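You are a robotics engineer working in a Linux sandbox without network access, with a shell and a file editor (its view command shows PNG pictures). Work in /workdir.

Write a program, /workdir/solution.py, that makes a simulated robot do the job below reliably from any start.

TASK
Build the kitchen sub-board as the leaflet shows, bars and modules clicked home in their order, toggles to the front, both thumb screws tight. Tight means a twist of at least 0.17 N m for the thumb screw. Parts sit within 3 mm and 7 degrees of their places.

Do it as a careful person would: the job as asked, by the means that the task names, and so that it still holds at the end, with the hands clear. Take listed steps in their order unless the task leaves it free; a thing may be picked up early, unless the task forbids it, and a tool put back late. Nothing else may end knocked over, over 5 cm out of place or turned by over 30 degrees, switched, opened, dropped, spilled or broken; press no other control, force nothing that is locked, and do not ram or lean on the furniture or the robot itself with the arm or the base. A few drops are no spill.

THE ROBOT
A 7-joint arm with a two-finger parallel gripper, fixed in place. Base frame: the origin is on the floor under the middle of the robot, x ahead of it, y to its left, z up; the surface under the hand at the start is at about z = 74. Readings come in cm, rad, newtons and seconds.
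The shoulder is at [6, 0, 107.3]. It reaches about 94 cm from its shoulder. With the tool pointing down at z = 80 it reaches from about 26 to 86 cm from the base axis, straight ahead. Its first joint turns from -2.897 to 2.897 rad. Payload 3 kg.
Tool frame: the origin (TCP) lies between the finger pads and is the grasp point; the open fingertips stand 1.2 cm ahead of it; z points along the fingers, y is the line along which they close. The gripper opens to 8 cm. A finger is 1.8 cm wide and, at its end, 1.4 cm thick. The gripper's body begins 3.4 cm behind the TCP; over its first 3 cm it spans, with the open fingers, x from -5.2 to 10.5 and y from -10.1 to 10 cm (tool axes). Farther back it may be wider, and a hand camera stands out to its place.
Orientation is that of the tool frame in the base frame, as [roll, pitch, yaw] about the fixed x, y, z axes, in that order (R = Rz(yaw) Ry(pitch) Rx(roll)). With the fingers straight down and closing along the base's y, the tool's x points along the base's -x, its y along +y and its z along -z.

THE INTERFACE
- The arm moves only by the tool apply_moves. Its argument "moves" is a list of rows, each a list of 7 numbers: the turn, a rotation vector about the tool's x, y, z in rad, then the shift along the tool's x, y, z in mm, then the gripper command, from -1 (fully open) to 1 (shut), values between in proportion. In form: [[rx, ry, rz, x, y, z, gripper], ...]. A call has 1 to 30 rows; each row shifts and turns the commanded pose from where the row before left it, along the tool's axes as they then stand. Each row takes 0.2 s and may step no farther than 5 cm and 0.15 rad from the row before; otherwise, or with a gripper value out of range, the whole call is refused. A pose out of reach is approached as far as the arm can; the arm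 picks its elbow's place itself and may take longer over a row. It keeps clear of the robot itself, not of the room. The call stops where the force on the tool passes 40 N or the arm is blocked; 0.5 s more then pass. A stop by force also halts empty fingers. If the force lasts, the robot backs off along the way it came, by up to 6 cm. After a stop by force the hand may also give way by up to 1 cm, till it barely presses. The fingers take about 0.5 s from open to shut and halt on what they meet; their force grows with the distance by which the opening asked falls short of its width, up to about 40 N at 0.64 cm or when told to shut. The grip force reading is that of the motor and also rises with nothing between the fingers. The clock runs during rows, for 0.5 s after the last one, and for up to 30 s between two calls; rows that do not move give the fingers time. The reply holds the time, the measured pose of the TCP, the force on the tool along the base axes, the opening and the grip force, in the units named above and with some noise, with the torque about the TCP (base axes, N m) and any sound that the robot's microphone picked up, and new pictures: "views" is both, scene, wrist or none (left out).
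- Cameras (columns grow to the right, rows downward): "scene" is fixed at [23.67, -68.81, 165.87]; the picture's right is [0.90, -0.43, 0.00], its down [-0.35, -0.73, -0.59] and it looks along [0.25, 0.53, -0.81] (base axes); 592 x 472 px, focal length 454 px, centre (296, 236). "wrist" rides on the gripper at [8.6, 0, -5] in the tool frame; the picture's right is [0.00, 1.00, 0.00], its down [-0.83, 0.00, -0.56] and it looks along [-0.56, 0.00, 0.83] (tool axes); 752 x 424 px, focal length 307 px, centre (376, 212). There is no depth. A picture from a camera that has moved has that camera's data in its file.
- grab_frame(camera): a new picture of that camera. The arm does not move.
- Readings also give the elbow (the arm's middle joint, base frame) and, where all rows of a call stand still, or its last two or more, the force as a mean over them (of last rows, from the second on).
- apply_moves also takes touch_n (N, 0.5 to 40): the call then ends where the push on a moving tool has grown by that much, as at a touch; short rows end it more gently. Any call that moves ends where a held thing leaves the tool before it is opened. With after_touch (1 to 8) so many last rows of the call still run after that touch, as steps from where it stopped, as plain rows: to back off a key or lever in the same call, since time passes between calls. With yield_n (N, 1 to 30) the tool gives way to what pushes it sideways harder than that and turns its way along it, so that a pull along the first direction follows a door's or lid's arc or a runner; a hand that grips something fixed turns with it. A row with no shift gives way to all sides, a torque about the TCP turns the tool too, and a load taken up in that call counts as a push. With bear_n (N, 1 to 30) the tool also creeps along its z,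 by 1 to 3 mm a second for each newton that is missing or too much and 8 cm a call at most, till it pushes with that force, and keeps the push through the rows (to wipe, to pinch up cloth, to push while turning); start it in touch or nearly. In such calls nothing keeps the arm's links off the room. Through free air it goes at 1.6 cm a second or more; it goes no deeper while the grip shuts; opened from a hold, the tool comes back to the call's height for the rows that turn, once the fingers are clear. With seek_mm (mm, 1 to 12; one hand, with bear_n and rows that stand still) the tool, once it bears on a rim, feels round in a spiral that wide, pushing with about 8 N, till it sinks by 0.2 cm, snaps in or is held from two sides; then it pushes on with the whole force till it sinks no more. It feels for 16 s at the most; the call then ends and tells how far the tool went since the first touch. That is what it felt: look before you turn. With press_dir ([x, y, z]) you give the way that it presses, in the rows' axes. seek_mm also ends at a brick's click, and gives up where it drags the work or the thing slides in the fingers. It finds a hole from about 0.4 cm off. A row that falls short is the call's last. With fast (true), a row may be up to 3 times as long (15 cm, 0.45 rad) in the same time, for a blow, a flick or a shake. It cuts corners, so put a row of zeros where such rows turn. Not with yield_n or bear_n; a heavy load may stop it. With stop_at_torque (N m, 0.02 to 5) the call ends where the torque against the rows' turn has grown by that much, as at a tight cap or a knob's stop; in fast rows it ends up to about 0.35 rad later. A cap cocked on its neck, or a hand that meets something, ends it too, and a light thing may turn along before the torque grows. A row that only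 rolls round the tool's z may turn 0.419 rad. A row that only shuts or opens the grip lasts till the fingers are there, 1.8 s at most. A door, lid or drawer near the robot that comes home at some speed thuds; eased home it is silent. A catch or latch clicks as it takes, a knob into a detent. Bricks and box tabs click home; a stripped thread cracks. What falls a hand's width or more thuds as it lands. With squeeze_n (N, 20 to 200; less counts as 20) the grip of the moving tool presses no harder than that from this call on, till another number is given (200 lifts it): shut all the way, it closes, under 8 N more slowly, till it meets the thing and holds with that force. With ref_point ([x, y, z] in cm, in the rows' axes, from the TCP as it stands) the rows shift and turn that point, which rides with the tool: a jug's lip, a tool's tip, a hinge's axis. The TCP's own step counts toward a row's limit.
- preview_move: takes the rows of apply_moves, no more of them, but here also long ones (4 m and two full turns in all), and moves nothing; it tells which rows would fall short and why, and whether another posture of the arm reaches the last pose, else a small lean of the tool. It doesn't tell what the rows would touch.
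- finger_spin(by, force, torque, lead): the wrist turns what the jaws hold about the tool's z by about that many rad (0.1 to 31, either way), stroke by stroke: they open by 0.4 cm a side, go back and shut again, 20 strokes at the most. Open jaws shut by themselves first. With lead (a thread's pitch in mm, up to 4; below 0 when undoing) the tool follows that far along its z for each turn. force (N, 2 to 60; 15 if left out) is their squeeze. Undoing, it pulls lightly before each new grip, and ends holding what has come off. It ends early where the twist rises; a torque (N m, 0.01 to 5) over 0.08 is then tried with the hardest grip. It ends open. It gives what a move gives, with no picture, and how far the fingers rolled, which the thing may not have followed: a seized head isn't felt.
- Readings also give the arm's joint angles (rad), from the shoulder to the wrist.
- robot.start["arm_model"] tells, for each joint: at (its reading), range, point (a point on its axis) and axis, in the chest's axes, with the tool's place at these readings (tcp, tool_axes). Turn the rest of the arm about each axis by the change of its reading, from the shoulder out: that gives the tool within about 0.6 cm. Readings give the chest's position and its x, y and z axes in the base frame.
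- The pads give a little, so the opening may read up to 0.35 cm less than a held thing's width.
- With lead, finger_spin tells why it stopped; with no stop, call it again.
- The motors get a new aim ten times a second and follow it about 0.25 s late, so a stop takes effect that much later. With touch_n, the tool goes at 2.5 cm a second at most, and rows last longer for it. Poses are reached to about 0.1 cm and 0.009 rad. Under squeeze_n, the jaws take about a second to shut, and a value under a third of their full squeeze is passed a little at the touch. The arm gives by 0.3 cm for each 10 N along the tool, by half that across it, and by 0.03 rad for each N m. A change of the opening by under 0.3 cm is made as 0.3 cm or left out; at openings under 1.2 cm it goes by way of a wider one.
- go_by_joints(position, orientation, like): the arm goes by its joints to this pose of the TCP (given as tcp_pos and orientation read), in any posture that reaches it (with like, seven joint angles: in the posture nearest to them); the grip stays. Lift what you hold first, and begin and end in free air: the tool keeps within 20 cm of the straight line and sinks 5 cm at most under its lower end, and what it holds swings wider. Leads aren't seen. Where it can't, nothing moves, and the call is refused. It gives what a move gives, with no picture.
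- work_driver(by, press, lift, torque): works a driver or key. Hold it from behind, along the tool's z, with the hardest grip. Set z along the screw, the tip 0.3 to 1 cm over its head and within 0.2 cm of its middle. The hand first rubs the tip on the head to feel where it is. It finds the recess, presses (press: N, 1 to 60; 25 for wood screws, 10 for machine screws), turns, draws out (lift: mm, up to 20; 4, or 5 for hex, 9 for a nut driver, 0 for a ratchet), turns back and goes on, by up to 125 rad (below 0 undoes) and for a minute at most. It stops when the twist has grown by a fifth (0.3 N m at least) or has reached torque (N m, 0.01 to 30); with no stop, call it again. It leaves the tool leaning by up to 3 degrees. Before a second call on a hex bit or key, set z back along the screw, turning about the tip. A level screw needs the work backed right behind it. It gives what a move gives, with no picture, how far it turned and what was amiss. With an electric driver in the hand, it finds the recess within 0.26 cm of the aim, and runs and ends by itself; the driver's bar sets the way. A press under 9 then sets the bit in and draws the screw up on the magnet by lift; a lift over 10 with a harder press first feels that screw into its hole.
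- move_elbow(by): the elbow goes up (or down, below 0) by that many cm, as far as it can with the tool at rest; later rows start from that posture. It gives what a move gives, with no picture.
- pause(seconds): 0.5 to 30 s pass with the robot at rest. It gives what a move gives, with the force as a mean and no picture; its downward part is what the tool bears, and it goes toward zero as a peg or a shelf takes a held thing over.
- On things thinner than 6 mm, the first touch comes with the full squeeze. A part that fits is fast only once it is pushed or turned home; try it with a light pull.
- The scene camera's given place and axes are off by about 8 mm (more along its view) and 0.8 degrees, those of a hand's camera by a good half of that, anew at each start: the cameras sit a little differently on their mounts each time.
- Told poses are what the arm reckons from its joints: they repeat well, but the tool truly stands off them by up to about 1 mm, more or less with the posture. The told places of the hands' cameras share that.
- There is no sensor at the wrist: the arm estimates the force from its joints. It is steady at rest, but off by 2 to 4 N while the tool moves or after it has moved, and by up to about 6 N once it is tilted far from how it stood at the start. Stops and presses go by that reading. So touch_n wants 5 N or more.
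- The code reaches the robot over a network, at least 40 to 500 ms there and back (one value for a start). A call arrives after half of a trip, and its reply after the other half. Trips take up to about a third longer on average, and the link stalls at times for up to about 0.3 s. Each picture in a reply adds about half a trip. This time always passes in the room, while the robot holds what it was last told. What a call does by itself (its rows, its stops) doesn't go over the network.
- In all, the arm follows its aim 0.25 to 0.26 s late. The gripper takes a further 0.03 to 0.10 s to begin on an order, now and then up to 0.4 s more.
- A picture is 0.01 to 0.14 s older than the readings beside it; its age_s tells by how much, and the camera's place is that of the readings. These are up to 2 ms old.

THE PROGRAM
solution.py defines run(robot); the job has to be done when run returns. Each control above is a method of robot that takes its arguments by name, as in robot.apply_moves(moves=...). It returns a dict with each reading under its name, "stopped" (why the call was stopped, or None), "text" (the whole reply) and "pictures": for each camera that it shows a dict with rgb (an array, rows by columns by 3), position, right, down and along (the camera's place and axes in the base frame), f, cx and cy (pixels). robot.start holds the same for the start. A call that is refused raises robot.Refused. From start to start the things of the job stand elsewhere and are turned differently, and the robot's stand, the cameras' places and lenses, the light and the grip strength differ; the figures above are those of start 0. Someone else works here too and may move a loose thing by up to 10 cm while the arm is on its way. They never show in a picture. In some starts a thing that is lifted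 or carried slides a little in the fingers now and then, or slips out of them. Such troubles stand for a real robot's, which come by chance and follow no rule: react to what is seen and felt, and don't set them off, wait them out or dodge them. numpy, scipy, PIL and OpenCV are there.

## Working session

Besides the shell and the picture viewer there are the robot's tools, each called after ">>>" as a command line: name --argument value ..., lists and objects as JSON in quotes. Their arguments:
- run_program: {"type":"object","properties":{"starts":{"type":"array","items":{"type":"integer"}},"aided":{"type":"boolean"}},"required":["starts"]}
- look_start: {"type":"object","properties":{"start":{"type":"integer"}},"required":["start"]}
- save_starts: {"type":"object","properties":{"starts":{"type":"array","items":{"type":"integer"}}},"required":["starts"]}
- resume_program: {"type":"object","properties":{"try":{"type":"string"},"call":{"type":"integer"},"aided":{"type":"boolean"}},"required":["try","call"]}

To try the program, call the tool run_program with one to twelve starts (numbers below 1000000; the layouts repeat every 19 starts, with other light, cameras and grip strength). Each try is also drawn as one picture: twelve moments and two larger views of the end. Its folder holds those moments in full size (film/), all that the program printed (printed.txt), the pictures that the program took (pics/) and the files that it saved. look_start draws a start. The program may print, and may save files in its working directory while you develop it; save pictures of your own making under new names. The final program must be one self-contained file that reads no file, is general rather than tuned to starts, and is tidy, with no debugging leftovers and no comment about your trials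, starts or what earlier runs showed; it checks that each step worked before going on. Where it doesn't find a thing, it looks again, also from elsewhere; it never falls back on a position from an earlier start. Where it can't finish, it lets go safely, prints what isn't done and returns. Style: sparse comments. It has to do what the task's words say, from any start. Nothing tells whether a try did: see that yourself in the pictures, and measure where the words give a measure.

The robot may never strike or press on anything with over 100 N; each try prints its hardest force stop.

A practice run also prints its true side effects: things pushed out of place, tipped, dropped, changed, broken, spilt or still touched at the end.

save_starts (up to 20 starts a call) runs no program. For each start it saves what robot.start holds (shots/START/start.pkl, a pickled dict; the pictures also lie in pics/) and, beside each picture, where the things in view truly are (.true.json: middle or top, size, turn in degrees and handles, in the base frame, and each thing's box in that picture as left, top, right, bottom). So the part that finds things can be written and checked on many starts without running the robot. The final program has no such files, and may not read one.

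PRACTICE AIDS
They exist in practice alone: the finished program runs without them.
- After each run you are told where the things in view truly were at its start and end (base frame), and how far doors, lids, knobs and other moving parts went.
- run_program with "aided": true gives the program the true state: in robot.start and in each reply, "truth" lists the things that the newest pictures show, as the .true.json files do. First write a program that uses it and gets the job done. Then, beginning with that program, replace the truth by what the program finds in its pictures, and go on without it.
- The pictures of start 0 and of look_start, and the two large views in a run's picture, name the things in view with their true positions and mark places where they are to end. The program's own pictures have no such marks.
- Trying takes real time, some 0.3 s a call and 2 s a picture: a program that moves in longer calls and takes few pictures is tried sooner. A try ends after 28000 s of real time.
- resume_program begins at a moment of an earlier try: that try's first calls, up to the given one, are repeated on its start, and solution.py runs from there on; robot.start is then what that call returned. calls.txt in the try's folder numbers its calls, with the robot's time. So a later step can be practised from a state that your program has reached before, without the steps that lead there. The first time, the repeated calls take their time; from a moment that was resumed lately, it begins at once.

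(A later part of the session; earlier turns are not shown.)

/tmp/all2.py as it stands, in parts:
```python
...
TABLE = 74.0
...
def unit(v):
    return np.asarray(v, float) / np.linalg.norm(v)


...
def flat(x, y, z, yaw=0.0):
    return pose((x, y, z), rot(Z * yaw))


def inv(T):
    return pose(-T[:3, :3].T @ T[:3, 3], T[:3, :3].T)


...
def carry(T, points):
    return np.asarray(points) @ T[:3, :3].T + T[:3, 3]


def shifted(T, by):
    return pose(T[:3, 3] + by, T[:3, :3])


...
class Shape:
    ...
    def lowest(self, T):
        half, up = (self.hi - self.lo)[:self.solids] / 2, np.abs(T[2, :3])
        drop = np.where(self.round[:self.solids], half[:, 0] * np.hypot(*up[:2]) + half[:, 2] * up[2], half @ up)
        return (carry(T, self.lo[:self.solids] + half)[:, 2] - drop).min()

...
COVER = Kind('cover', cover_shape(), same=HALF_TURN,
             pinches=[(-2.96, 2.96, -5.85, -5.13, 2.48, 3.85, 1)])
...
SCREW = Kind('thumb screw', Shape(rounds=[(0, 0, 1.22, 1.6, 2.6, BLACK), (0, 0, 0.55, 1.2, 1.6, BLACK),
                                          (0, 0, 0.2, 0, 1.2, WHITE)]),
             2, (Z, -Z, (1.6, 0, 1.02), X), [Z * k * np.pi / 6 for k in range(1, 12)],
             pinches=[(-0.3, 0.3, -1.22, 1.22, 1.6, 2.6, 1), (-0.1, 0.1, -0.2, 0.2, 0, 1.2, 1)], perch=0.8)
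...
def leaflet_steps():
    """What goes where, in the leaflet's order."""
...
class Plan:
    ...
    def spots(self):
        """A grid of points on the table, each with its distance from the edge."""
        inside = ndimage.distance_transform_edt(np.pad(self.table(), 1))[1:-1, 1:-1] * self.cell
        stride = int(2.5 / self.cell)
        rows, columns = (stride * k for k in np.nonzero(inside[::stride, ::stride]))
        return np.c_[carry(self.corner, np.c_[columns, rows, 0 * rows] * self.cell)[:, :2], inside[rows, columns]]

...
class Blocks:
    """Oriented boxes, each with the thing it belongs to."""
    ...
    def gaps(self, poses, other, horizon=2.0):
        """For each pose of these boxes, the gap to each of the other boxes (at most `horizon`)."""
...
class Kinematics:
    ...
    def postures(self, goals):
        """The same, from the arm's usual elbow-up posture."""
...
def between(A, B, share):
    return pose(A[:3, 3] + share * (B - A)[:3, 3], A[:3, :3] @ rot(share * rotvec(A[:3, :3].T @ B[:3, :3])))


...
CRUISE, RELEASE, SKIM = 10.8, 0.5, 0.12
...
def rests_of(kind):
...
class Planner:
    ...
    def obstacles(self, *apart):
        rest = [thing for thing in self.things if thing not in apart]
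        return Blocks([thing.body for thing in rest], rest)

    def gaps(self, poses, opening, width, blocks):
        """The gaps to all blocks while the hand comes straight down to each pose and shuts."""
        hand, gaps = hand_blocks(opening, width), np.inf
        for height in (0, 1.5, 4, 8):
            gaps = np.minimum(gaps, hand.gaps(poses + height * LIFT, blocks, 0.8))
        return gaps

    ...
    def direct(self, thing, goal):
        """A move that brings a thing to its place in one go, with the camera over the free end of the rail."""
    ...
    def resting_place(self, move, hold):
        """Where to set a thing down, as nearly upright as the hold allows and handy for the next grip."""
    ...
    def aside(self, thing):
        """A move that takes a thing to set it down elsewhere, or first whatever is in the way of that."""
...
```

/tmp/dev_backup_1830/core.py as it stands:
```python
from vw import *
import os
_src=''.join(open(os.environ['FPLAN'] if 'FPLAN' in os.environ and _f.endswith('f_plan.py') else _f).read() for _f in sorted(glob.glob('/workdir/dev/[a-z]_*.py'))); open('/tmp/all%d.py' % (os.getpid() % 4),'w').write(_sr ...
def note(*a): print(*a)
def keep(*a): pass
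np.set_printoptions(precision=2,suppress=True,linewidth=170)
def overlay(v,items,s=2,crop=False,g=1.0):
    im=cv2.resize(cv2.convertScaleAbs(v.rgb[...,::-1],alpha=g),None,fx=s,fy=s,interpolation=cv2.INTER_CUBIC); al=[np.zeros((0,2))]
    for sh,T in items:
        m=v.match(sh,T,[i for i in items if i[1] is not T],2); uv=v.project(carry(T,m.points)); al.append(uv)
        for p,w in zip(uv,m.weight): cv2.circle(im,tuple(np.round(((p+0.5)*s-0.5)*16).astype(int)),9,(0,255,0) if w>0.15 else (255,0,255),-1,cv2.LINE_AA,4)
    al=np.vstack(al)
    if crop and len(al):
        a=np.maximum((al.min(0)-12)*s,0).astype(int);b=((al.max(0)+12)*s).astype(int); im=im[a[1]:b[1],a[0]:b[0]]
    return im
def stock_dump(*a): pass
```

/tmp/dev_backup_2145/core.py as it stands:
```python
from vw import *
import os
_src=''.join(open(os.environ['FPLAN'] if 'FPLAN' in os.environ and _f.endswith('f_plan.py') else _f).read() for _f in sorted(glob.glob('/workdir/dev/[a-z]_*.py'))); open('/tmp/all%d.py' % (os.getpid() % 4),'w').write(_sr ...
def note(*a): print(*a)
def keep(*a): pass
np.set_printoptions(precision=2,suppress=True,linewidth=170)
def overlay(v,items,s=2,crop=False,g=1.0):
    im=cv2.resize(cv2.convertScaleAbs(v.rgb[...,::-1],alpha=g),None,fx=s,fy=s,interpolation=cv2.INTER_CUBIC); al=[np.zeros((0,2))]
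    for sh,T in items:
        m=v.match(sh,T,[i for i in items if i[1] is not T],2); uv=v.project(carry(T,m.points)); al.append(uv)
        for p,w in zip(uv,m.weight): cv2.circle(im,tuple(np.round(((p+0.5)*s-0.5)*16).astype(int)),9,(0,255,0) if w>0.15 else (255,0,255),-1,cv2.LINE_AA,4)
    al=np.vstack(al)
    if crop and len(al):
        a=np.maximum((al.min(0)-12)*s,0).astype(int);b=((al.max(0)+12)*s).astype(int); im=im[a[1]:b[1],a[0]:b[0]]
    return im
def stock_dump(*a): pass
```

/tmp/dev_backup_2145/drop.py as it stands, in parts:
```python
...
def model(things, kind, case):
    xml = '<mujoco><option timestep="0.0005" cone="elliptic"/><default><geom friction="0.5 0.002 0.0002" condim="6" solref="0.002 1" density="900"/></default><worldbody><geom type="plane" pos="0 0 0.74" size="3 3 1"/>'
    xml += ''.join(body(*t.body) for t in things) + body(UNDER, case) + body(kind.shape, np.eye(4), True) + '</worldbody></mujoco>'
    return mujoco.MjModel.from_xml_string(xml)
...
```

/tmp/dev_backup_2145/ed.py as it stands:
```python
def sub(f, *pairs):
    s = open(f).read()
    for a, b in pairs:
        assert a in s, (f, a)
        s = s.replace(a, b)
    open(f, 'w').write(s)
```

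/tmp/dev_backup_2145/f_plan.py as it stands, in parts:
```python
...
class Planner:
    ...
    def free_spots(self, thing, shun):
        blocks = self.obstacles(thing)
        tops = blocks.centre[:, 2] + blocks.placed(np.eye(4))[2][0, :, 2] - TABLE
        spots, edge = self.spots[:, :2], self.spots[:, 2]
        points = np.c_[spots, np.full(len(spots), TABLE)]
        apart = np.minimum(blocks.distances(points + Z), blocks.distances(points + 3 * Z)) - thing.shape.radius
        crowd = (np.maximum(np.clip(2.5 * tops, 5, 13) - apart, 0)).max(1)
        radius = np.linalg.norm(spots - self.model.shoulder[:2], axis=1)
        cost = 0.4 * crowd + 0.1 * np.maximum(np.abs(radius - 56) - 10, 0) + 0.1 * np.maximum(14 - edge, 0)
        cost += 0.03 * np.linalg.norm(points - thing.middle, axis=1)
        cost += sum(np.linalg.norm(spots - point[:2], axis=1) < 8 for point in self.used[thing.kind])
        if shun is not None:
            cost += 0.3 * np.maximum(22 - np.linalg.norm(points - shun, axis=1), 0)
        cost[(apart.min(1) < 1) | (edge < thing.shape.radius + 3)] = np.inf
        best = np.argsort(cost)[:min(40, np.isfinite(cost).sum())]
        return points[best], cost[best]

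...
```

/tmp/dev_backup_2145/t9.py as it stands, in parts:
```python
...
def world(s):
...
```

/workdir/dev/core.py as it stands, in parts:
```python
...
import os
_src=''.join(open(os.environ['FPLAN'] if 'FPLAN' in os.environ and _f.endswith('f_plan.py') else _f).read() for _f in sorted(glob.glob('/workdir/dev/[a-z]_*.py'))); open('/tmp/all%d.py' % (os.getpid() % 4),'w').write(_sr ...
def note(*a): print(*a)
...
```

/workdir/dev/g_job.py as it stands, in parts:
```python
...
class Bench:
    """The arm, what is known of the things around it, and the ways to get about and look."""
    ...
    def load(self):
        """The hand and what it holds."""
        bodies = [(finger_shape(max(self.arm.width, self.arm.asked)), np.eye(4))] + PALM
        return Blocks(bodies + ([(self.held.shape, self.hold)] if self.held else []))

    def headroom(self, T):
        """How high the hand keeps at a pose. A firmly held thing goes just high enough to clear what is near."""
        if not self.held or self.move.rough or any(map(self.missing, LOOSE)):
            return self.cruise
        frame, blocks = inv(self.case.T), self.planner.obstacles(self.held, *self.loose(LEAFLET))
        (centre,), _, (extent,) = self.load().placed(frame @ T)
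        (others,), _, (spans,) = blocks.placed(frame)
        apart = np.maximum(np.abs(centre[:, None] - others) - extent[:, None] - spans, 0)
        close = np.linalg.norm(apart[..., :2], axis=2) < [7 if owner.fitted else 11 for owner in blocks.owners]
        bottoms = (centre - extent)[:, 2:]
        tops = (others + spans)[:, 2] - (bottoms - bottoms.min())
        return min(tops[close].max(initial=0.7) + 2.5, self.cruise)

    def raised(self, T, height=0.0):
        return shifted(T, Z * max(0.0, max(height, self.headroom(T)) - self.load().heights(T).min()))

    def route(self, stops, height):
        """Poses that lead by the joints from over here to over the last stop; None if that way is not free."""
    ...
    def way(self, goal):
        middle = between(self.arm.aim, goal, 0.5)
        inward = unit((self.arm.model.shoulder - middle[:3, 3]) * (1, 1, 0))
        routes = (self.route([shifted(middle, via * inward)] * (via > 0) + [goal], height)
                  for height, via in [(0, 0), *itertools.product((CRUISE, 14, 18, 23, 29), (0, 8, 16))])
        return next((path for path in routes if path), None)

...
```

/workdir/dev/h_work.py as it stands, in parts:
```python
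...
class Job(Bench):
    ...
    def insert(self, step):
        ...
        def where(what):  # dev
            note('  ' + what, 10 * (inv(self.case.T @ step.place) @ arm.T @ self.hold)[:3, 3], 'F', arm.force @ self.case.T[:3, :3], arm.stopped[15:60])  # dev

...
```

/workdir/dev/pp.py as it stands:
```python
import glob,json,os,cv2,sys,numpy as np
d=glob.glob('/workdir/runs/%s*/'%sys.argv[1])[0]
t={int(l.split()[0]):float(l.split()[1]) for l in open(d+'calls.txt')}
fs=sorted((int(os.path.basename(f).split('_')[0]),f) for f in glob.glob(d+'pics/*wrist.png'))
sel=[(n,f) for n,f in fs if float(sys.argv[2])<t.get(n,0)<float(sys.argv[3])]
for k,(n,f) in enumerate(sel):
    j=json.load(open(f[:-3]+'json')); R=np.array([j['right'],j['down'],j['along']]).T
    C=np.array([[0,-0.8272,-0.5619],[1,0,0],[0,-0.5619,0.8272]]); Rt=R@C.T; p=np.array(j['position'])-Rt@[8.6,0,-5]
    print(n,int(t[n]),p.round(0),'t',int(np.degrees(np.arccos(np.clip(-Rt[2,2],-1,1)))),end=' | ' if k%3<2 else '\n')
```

View /workdir/v/t.png

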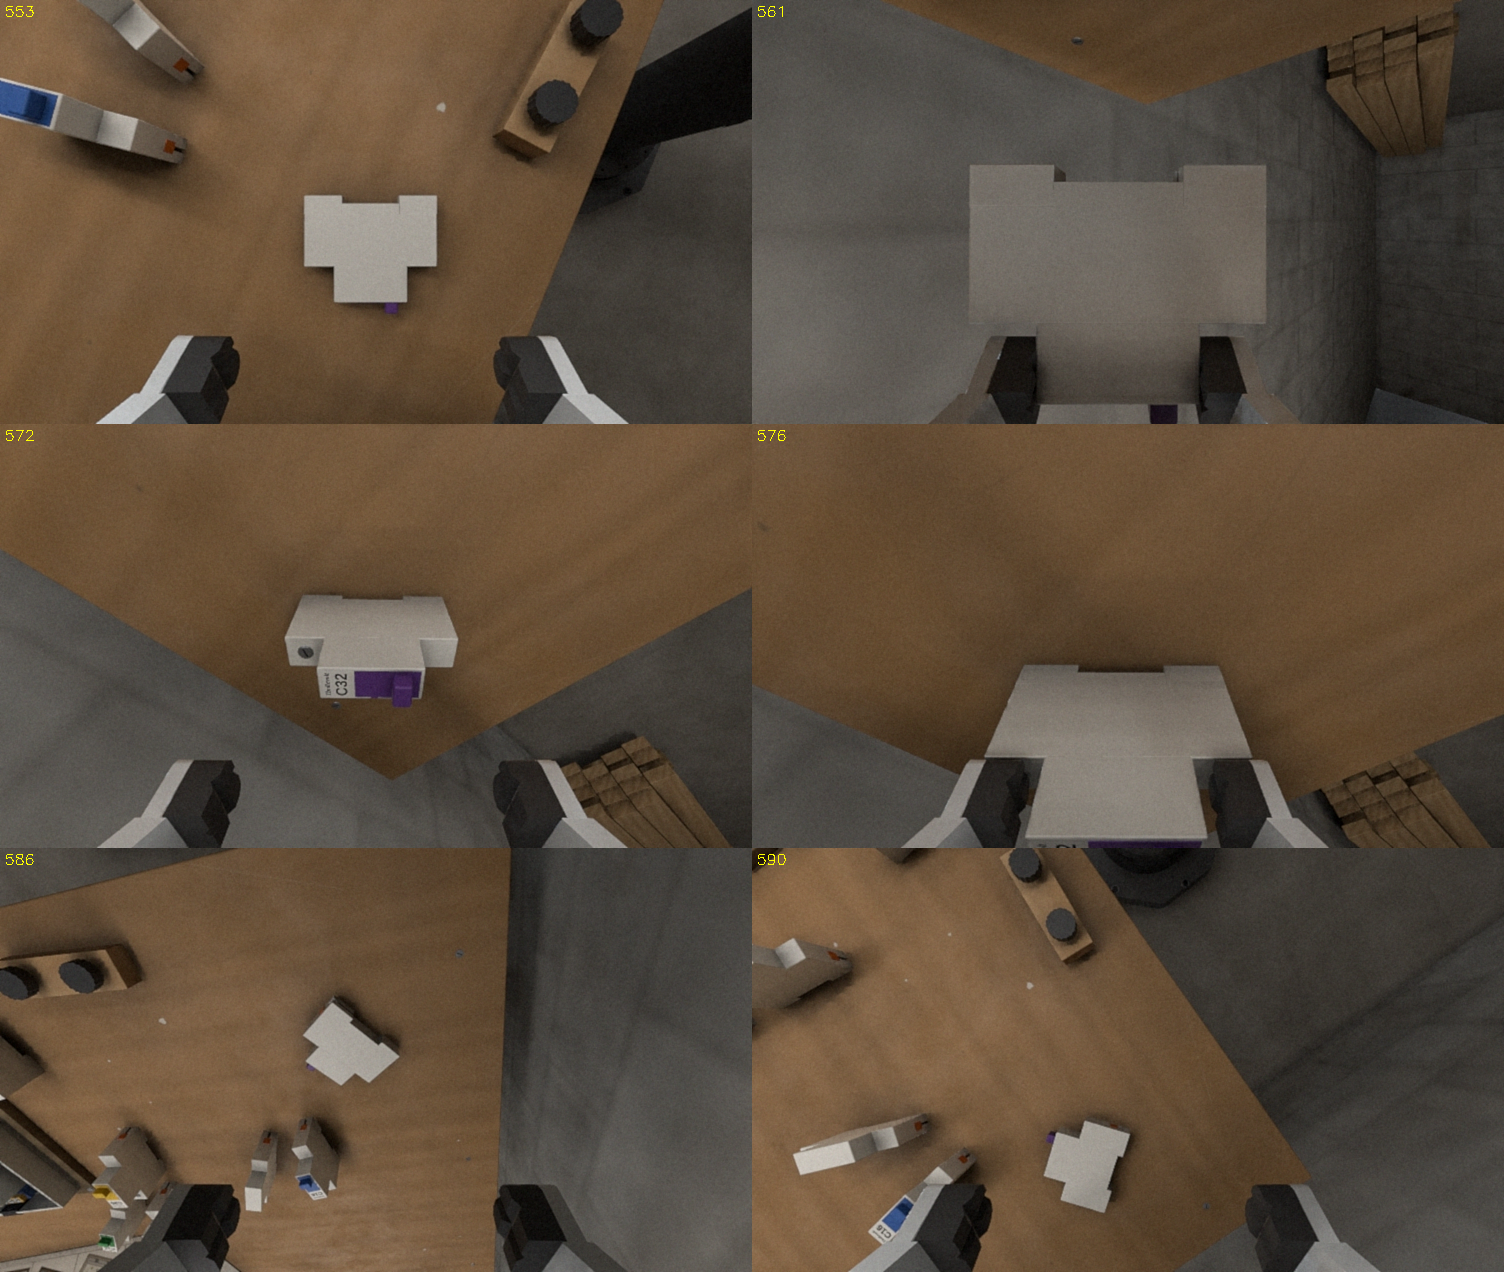

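```bash
cd /workdir; python dev/pp.py 047_start96 1258 1345; echo; sed -n '596,612p' runs/047_start96/calls.txt | xargs; grep -n "exposure" dev/*_*.py | head
```

```text
590 1259 [-4. 68. 96.] t 28 | 592 1263 [-1. 75. 96.] t 0 | 594 1274 [-4. 78. 97.] t 6
597 1289 [ 1. 75. 86.] t 35 | 600 1294 [ 1. 75. 76.] t 35 | 612 1336 [-4. 66. 96.] t 0
614 1341 [-0. 66. 96.] t 6 | 
596 1284.5 s apply_moves 597 1289.4 s apply_moves 598 1290.4 s apply_moves 599 1293.8 s apply_moves 600 1294.7 s apply_moves 601 1296.9 s apply_moves 602 1297.9 s apply_moves 603 1301.6 s apply_moves 604 1302.6 s apply_moves 605 1305.8 s apply_moves 606 1306.7 s apply_moves 607 1324.3 s apply_moves 608 1327.3 s apply_moves 609 1328.3 s apply_moves 610 1331.6 s apply_moves 611 1332.6 s apply_moves 612 1336.5 s apply_moves
dev/d_free.py:146:            merit *= (sunk(kind.shape, T, others) < 0.1) * min(1, exposure((kind.shape, T), views, others) / 0.25)
dev/d_free.py:166:def exposure(body, views, others):
```

```bash
cd /workdir/dev; grep -l "resting_place" t*.py; cat ds.py | head -30; for f in $(grep -l "resting_place" t*.py | head -2); do echo "== $f"; cat $f | cut -c1-220; done; ls cal | head -5
```

```text
t27.py
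t9.py
from core import *
def survey(s):
    d = pickle.load(open(glob.glob('/workdir/runs/00[5-8]_start%d/survey.pkl' % s)[0], 'rb'))
    mount = np.eye(4)
    if os.path.exists('/workdir/dev/cal/%d.pkl' % s):
        mount, d['case'] = pickle.load(open('/workdir/dev/cal/%d.pkl' % s, 'rb'))
    vs = []
    for p, T, w in d['data']:
        v = View(p, mount, T); v.opening = w; v.hide_fingers(0.15 if mount[:3, 3].any() else 0.7); vs.append(v)
    d['views'] = vs; d['mount'] = mount
    return d
NAMES = {'cable grommet': GROMMET, 'board cover': COVER, 'ten amp breaker': C10, 'twenty amp breaker': C20, 'sixteen amp breaker': C16, 'thirty-two amp breaker': C32,
         'blank module': BLANK, 'main switch module': MAIN, 'safety switch module': SAFETY, 'surge arrester carrier': CARRIER, 'surge cartridge': CARTRIDGE, 'neutral bar': NEUTRAL, 'earth bar': EARTH}
KIND = {k.name: k for k in LOOSE + [BLOCK, CASE, LEAFLET]}
def crop(v, p, half, size=300, items=()):
    u = v.project(p); r = half * 307 / np.linalg.norm(v.camera[:3, 3] - p); k = size / 2 / r
    im = cv2.warpAffine(np.ascontiguousarray(v.rgb[..., ::-1]), np.array([[k, 0, size / 2 - k * u[0]], [0, k, size / 2 - k * u[1]]]), (size, size), flags=cv2.INTER_CUBIC)
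    for sh, T in items:
        m = v.match(sh, T, [], 2)
        for q, w in zip(v.project(carry(T, m.points)), m.weight): cv2.circle(im, tuple(np.round(((q - u) * k + size / 2) * 16).astype(int)), 12, (0, 255, 0) if w > 0.15 else (255, 0, 255), -1, cv2.LINE_AA, 4)
    return im
== t27.py
from t9 import *
from st import stock
for k in LOOSE: print(k.name, [(upname(r.T), r.steps, len(r.onward)) for r in rests_of(k)])
P, case = world(10); d, vs, things = stock('031:67', 890); P.things[:] = [t for t in things if t.kind is not COVER]
m, T = search_anyhow(COVER, vs, [t.body for t in P.things], d['point']); th = Thing(COVER, T); P.things.append(th); t = time.time()
m = P.direct(th, things[0].T @ pose((0, 0, WALL_TOP))); print(m and (m.width, m.opening, m.grip[:3, 3], np.degrees(tilts(np.array([m.source @ m.grip])))), time.time() - t)
P, case = world(7); d, vs, things = stock('031:64', 458); P.things[:] = [t for t in things if t.fitted or t.kind not in (C20,)]
th = Thing(C20, flat(34.42, 76.04, TABLE, np.radians(112))); P.things.append(th); goal = things[0].T @ leaflet_steps()[13].place
for k in range(4):
    m = P.direct(th, goal) or P.aside(th); print(m.final, th.middle)
    if m.final: break
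    th.T = P.resting_place(m, inv(m.grip)); P.used[C20].append(th.middle)
== t9.py
from ds import *
import time
def world(s):
    f = 'cal/W%d.pkl' % s
    if not os.path.exists(f):
        d = survey(s); pl = Plan(d['views'], d['case'] @ pose((-5, 3, 0)), (70, 36), 0.2)
        pickle.dump(({k: v for k, v in d['start'].items() if k != 'pictures'}, d['case'], pl.spots()), open(f, 'wb'))
    start, case, spots = pickle.load(open(f, 'rb'))
    things = [Thing(CASE, case), Thing(LEAFLET, pickle.load(open('cal/L%d.pkl' % s, 'rb')))] + [Thing(KIND[n], P) for n, P in pickle.load(open('cal/F%d.pkl' % s, 'rb'))]
    P = Planner(Kinematics(start), things); P.spots = spots
    return P, case
def upname(T): u = T[2, :3]; return ('-' if u.sum() < 0 else '') + 'xyz'[np.abs(u).argmax()] + ('' if np.abs(u).max() > 0.95 else '~')
if __name__ == '__main__':
  for s in map(int, sys.argv[1:]):
    P, case = world(s); t = time.time(); out = []
    for kind, place in ((x.kind, x.place) for x in leaflet_steps()):
        thing = min((x for x in P.things if x.kind is kind and not x.fitted), key=lambda x: np.linalg.norm(x.middle - P.model.shoulder)); txt = []
        for k in range(5):
            m = P.direct(thing, case @ place) or P.aside(thing)
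            if not m:
                t0 = time.time(); dr = P.drag(thing); txt.append('DRAG %s %.0fs' % (dr and (dr[0][:3, 3] - thing.middle, dr[1]), time.time() - t0))
                if dr: thing.T = shifted(thing.T, dr[1]); continue
            if m: m.goal = case @ place if m.final else P.resting_place(m, inv(m.grip))
            if m is None: txt.append('NONE'); break
            if not m.final or kind in (SCREW, COVER) and tilts(np.array([m.goal @ m.grip]))[0] > 0.1: txt.append('%s%s>%s %.1f%s %.0f/%.0f' % ('' if m.thing is thing else '[%s]' % m.thing.kind.name[:4], upname(m.source),
            m.thing.T = m.goal
            if not m.final: P.used[m.thing.kind].append(m.thing.middle)
            if m.final: break
        if s < 0: print(kind.name, m and (place @ m.grip)[:3, 3] - place[:3, 3], m and (place @ m.grip)[:3, 0], m and m.width)
        thing.T = case @ place; thing.fitted = True
        if txt: out.append(kind.name[:2] + kind.name[-3:] + ': ' + ', '.join(txt))
    print(s, ' | '.join(out), '%.0fs' % (time.time() - t), flush=True)
0.pkl
1.pkl
10.pkl
11.pkl
12.pkl
```

```bash
cd /workdir/dev; cat > t41.py <<'E'
from t9 import *
from types import SimpleNamespace as NS
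def bench(s):
    P, case = world(s); b = Bench.__new__(Bench); b.planner, b.things, b.case = P, P.things, P.things[0]; b.case.fitted = True
    b.held = b.hold = b.move = None; b.cruise = CRUISE; b.arm = NS(model=P.model, width=8, asked=8); b.missing = lambda k: 0
    return b, P, case
def risk(b, P, tree, m, goal):
    b.held, b.hold, b.move = m.thing, inv(m.grip), m; b.arm.width = b.arm.asked = m.width
    b.arm.aim = m.source @ m.grip; b.arm.q = P.model.postures(b.arm.aim)[0][0]
    path = b.way(b.raised(goal @ m.grip)); b.held = None
    if not path: return np.nan, 0, 0, 0
    Ts = [T @ b.hold for T in path]; pts = np.array([carry(T, m.thing.shape.middle) for T in Ts]); h = np.array([m.thing.shape.lowest(T) - TABLE for T in Ts])
    d, k = tree.query(pts[:, :2]); e = np.where(d > 1.9, 0, P.spots[k, 2])
    f = 0.35 * np.exp(-e / (0.4 * h + 1.2))
    w = np.exp(-np.arange(len(f)) / 18); r = 0.35 * f[0] * 0.6 + 0.65 * (f * w).sum() / w.sum()
    return r, e[0], e.min(), e[-1]
def run1(s, lying, rng):
    b, P, case = bench(s); tree = KDTree(P.spots[:, :2]); rows = []
    for n, (kind, place) in enumerate((x.kind, x.place) for x in leaflet_steps()):
        goal = case @ place
        thing = min((x for x in P.things if x.kind is kind and not x.fitted), key=lambda x: (x.T[2, 2] < 0.9, np.linalg.norm(x.middle - goal[:3, 3])))
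        if lying and rng.random() < lying and kind not in (COVER, SCREW):
            for _ in range(30):
                rests = rests_of(kind); p = thing.middle + rng.normal(0, 3, 3)
                T = flat(p[0], p[1], 0, rng.uniform(0, 6.3)) @ rests[rng.integers(len(rests))].T
                dd, kk = tree.query(p[:2])
                if Blocks([(kind.shape, T)]).gaps(np.eye(4), P.obstacles(thing), 1).min() > 0.2 and dd < 1.9 and P.spots[kk, 2] > 5: thing.T = T; break
        for k in range(6):
            m = P.direct(thing, goal) or P.aside(thing)
            if not m: rows.append((s, kind.name, 'NONE', k, 0, 0, 0, 0)); break
            g = goal if m.final else P.resting_place(m, inv(m.grip))
            rows.append((s, m.thing.kind.name, 'final' if m.final else 'aside', k, *risk(b, P, tree, m, g)))
            m.thing.T = g
            if m.final: break
            P.used[m.thing.kind].append(m.thing.middle)
        thing.T = goal; thing.fitted = True
    return rows
if __name__ == '__main__':
    t = time.time(); rows = []
    for s in map(int, sys.argv[3:]): rows += run1(s, float(sys.argv[2]), np.random.default_rng(s))
    pickle.dump(rows, open('/tmp/risk_%s.pkl' % sys.argv[1], 'wb')); print('%.0fs' % (time.time() - t))
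E
cat > t42.py <<'E'
import pickle,sys,glob,numpy as np
for tag in sys.argv[1:]:
    rows=[r for f in glob.glob('/tmp/risk_%s[ab].pkl'%tag) for r in pickle.load(open(f,'rb'))]
    ok=[r for r in rows if r[2]!='NONE' and np.isfinite(r[4])]; R=np.array([r[3:] for r in ok],float); aside=np.array([r[2]=='aside' for r in ok]); first=R[:,0]==0
    print(tag,'moves',len(rows),'none',sum(r[2]=='NONE' for r in rows),'noway',sum(not np.isfinite(r[4]) for r in rows),'sum risk %.2f'%R[:,1].sum(),'first %d %.2f'%(first.sum(),R[first,1].sum()),'later %d %.2f'%((~first).sum(),R[~first,1].sum()))
    print('   set-down edge pct',np.percentile(R[aside,4],[5,25,50,75]).round(1),' dip below ends',np.percentile(np.minimum(R[:,2],R[:,4])-R[:,3],[75,90,97,100]).round(1))
    if len(sys.argv)==2:
        for r in sorted(ok,key=lambda r:-r[4])[:14]: print('  ',r[:4],np.round(r[4:],3))
E
export OMP_NUM_THREADS=1 OPENBLAS_NUM_THREADS=1; (timeout 560 python t41.py olda 0.3 0 1 2 3 4 5 6 7 8 9 | tail -3 &  timeout 560 python t41.py oldb 0.3 10 11 12 13 14 15 16 17 18 | tail -3; wait); python t42.py old
```

```text
123s
123s
old moves 589 none 1 noway 0 sum risk 6.94 first 379 5.28 later 209 1.65
   set-down edge pct [ 7.4  9.8 14.6 17. ]  dip below ends [ 0.   0.   2.5 12. ]
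   (18, 'thumb screw', 'aside', 0) [ 0.206  2.6    0.    14.6  ]
   (0, 'earth bar', 'aside', 0) [0.088 5.    2.6   7.4  ]
   (5, 'surge cartridge', 'aside', 0) [ 0.085  5.     5.    17.   ]
   (10, 'surge carrier', 'aside', 0) [ 0.082  5.     5.    11.6  ]
   (6, 'surge cartridge', 'aside', 1) [0.071 9.6   2.4   9.6  ]
   (13, 'surge carrier', 'aside', 0) [0.068 9.8   0.2   9.8  ]
   (4, 'grommet', 'final', 0) [ 0.062  2.6    2.6   14.6  ]
   (5, 'grommet', 'aside', 0) [ 0.054  2.6    2.6   14.6  ]
   (5, 'safety switch', 'final', 0) [ 0.053  5.     5.    24.2  ]
   (8, 'surge cartridge', 'aside', 0) [ 0.053  5.     5.    14.6  ]
   (0, 'surge carrier', 'aside', 0) [ 0.051  7.4    7.4   14.2  ]
   (18, 'grommet', 'final', 0) [ 0.051  2.6    2.6   31.2  ]
   (0, 'main switch', 'aside', 0) [ 0.05  7.4   7.4  12.2 ]
   (12, 'surge cartridge', 'aside', 0) [0.05 5.   5.   9.8 ]
```

```bash
cd /workdir/dev; cp -r /workdir/dev /tmp/dev_backup_2355; cat > /tmp/e4.py <<'E'
import sys; sys.path.insert(0,'/workdir/dev')
from ed import sub
sub('g_job.py',
("""        apart = np.maximum(np.abs(centre[:, None] - others) - extent[:, None] - spans, 0)
        close = np.linalg.norm(apart[..., :2], axis=2) < [7 if owner.fitted else 11 for owner in blocks.owners]
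        bottoms = (centre - extent)[:, 2:]
        tops = (others + spans)[:, 2] - (bottoms - bottoms.min())
        return min(tops[close].max(initial=0.7) + 2.5, self.cruise)
""","""        apart = np.maximum(np.abs(centre[:, None] - others) - extent[:, None] - spans, 0)
        slope = np.maximum(np.linalg.norm(apart[..., :2], axis=2) - 3, 0)
        bottoms = (centre - extent)[:, 2:]
        tops = (others + spans)[:, 2] - slope - (bottoms - bottoms.min())
        return min(tops.max(initial=0.7) + 2.3, self.cruise)
"""))
E
python /tmp/e4.py; export OMP_NUM_THREADS=1 OPENBLAS_NUM_THREADS=1; go(){ (timeout 280 python t41.py $1a 0.3 0 1 2 3 4 5 6 7 8 9 | tail -3 &  timeout 280 python t41.py $1b 0.3 10 11 12 13 14 15 16 17 18 | tail -3; wait); }; go cone
cat > /tmp/e5.py <<'E'
import sys; sys.path.insert(0,'/workdir/dev')
from ed import sub
sub('f_plan.py',
("+ 0.1 * np.maximum(14 - edge, 0)","+ 0.3 * np.maximum(16 - edge, 0)"))
E
python /tmp/e5.py; go edge; python t42.py old cone edge
```

```text
126s
126s
129s
132s
old moves 589 none 1 noway 0 sum risk 6.94 first 379 5.28 later 209 1.65
   set-down edge pct [ 7.4  9.8 14.6 17. ]  dip below ends [ 0.   0.   2.5 12. ]
cone moves 589 none 1 noway 0 sum risk 4.49 first 379 3.72 later 209 0.77
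   set-down edge pct [ 7.4  9.8 14.6 17. ]  dip below ends [ 0.   0.   2.5 12. ]
edge moves 589 none 1 noway 0 sum risk 4.10 first 379 3.66 later 209 0.44
   set-down edge pct [ 9.8 14.6 17.  17. ]  dip below ends [ 0.   0.   4.8 12. ]
```

```bash
cd /workdir/dev; python t42.py edge; cat > /tmp/t43.py <<'E'
import sys; sys.path.insert(0,'/workdir/dev')
import t41
from t41 import *
old=t41.risk
def risk2(b,P,tree,m,goal):
    out=[]
    for via in (0,-8,-16):
        def way(g,via=via):
            middle = between(b.arm.aim, g, 0.35 if via else 0.5); inward = unit((b.arm.model.shoulder - middle[:3, 3]) * (1, 1, 0))
            return b.route([shifted(middle, via * inward)] * (via != 0) + [g], 0)
        b.way=way; out.append(old(b,P,tree,m,goal)[0])
    del b.way
    r=old(b,P,tree,m,goal); ALL.append([r[0]]+out); return r
ALL=[]; t41.risk=risk2
for s in map(int,sys.argv[1:]): run1(s,0.3,np.random.default_rng(s))
A=np.array(ALL); print(len(A),'base',A[:,0].sum(),'best',np.nanmin(A,1).sum(),'best of -8',np.nanmin(A[:,:3],1).sum(),'no low way',np.isnan(A[:,1]).sum())
E
export OMP_NUM_THREADS=1 OPENBLAS_NUM_THREADS=1; (timeout 500 python /tmp/t43.py 0 1 2 3 4 5 6 7 8 9 | tail -3 &  timeout 500 python /tmp/t43.py 10 11 12 13 14 15 16 17 18 | tail -3; wait)
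```

```text
edge moves 589 none 1 noway 0 sum risk 4.10 first 379 3.66 later 209 0.44
   set-down edge pct [ 9.8 14.6 17.  17. ]  dip below ends [ 0.   0.   4.8 12. ]
   (18, 'thumb screw', 'aside', 0) [ 0.193  2.6    0.    17.   ]
   (5, 'surge cartridge', 'aside', 0) [ 0.07  5.    5.   17.  ]
   (10, 'surge carrier', 'aside', 0) [ 0.062  5.     5.    11.6  ]
   (1, 'surge carrier', 'aside', 0) [ 0.06  7.4   2.6  14.6 ]
   (12, 'surge cartridge', 'aside', 0) [ 0.057  5.     5.    17.   ]
   (6, 'surge cartridge', 'aside', 0) [ 0.053  9.8    5.    17.   ]
   (4, 'grommet', 'final', 0) [ 0.052  2.6    2.6   14.6  ]
   (5, 'grommet', 'aside', 0) [ 0.047  2.6    2.6   17.   ]
   (5, 'safety switch', 'final', 0) [ 0.043  5.     5.    24.2  ]
   (7, 'surge carrier', 'aside', 0) [ 0.041  7.4    7.4   14.6  ]
   (12, 'surge carrier', 'aside', 1) [ 0.039  9.8    7.4   19.4  ]
   (0, 'grommet', 'final', 0) [ 0.039  2.6    2.6   31.2  ]
   (15, 'thumb screw', 'final', 0) [ 0.038  5.     5.    17.   ]
   (18, 'grommet', 'final', 0) [ 0.038  2.6    2.6   31.2  ]
284 base 1.850380544199654 best 1.2485829739564054 best of -8 1.389974769271959 no low way 7
304 base 2.2492043437941316 best 1.6267121741093415 best of -8 1.7826012030924845 no low way 5
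```

```bash
cd /workdir/dev; ls; wc -l [a-z]_*.py; diff -r /tmp/dev_backup_2355 . | grep -v '^Only\|^Binary' | head -80
```

```text
a_geom.py
b_parts.py
ba0.py
c_view.py
cal
case.pkl
core.py
d_find.py
d_free.py
drop.py
ds.py
e_arm.py
ed.py
f1.py
f2.py
f3.py
f4.py
f_plan.py
final.py
g_job.py
h3.npy
h3b.npy
h_work.py
harness.py
i_main.py
lg.sh
lg2.sh
lint.py
m1.py
m2.py
meas.py
mem.sh
mk.sh
mkflat.py
mkhard.py
o1.py
p1.py
p2.py
p3.py
p4.py
plib.py
pp.py
rn.py
sl.py
sl2.py
st.py
sta.py
sv.py
sv2.py
t1.py
t10.py
t11.py
t12.py
t13.py
t14.py
t15.py
t16.py
t17.py
t18.py
t19.py
t2.py
t20.py
t21.py
t22.py
t23.py
t24.py
t25.py
t26.py
t27.py
t28.py
t29.py
t3.py
t30.py
t31.py
t32.py
t33.py
t34.py
t35.py
t36.py
t37.py
t38.py
t39.py
t4.py
t40.py
t41.py
t42.py
t5.py
t6.py
t7.py
t8.py
t9.py
toy.py
vw.py
x1.py
x10.py
x11.py
x2.py
x3.py
x4.py
x5.py
x6.py
x7.py
x8.py
x9.py
   185 a_geom.py
   182 b_parts.py
   158 c_view.py
   320 d_find.py
   184 d_free.py
   264 e_arm.py
   436 f_plan.py
   307 g_job.py
   467 h_work.py
    12 i_main.py
  2515 total
diff -r /tmp/dev_backup_2355/f_plan.py ./f_plan.py
274c274
<         cost = 0.4 * crowd + 0.1 * np.maximum(np.abs(radius - 56) - 10, 0) + 0.1 * np.maximum(14 - edge, 0)
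---
>         cost = 0.4 * crowd + 0.1 * np.maximum(np.abs(radius - 56) - 10, 0) + 0.3 * np.maximum(16 - edge, 0)
diff -r /tmp/dev_backup_2355/g_job.py ./g_job.py
55c55
<         close = np.linalg.norm(apart[..., :2], axis=2) < [7 if owner.fitted else 11 for owner in blocks.owners]
---
>         slope = np.maximum(np.linalg.norm(apart[..., :2], axis=2) - 3, 0)
57,58c57,58
<         tops = (others + spans)[:, 2] - (bottoms - bottoms.min())
<         return min(tops[close].max(initial=0.7) + 2.5, self.cruise)
---
>         tops = (others + spans)[:, 2] - slope - (bottoms - bottoms.min())
>         return min(tops.max(initial=0.7) + 2.3, self.cruise)
```

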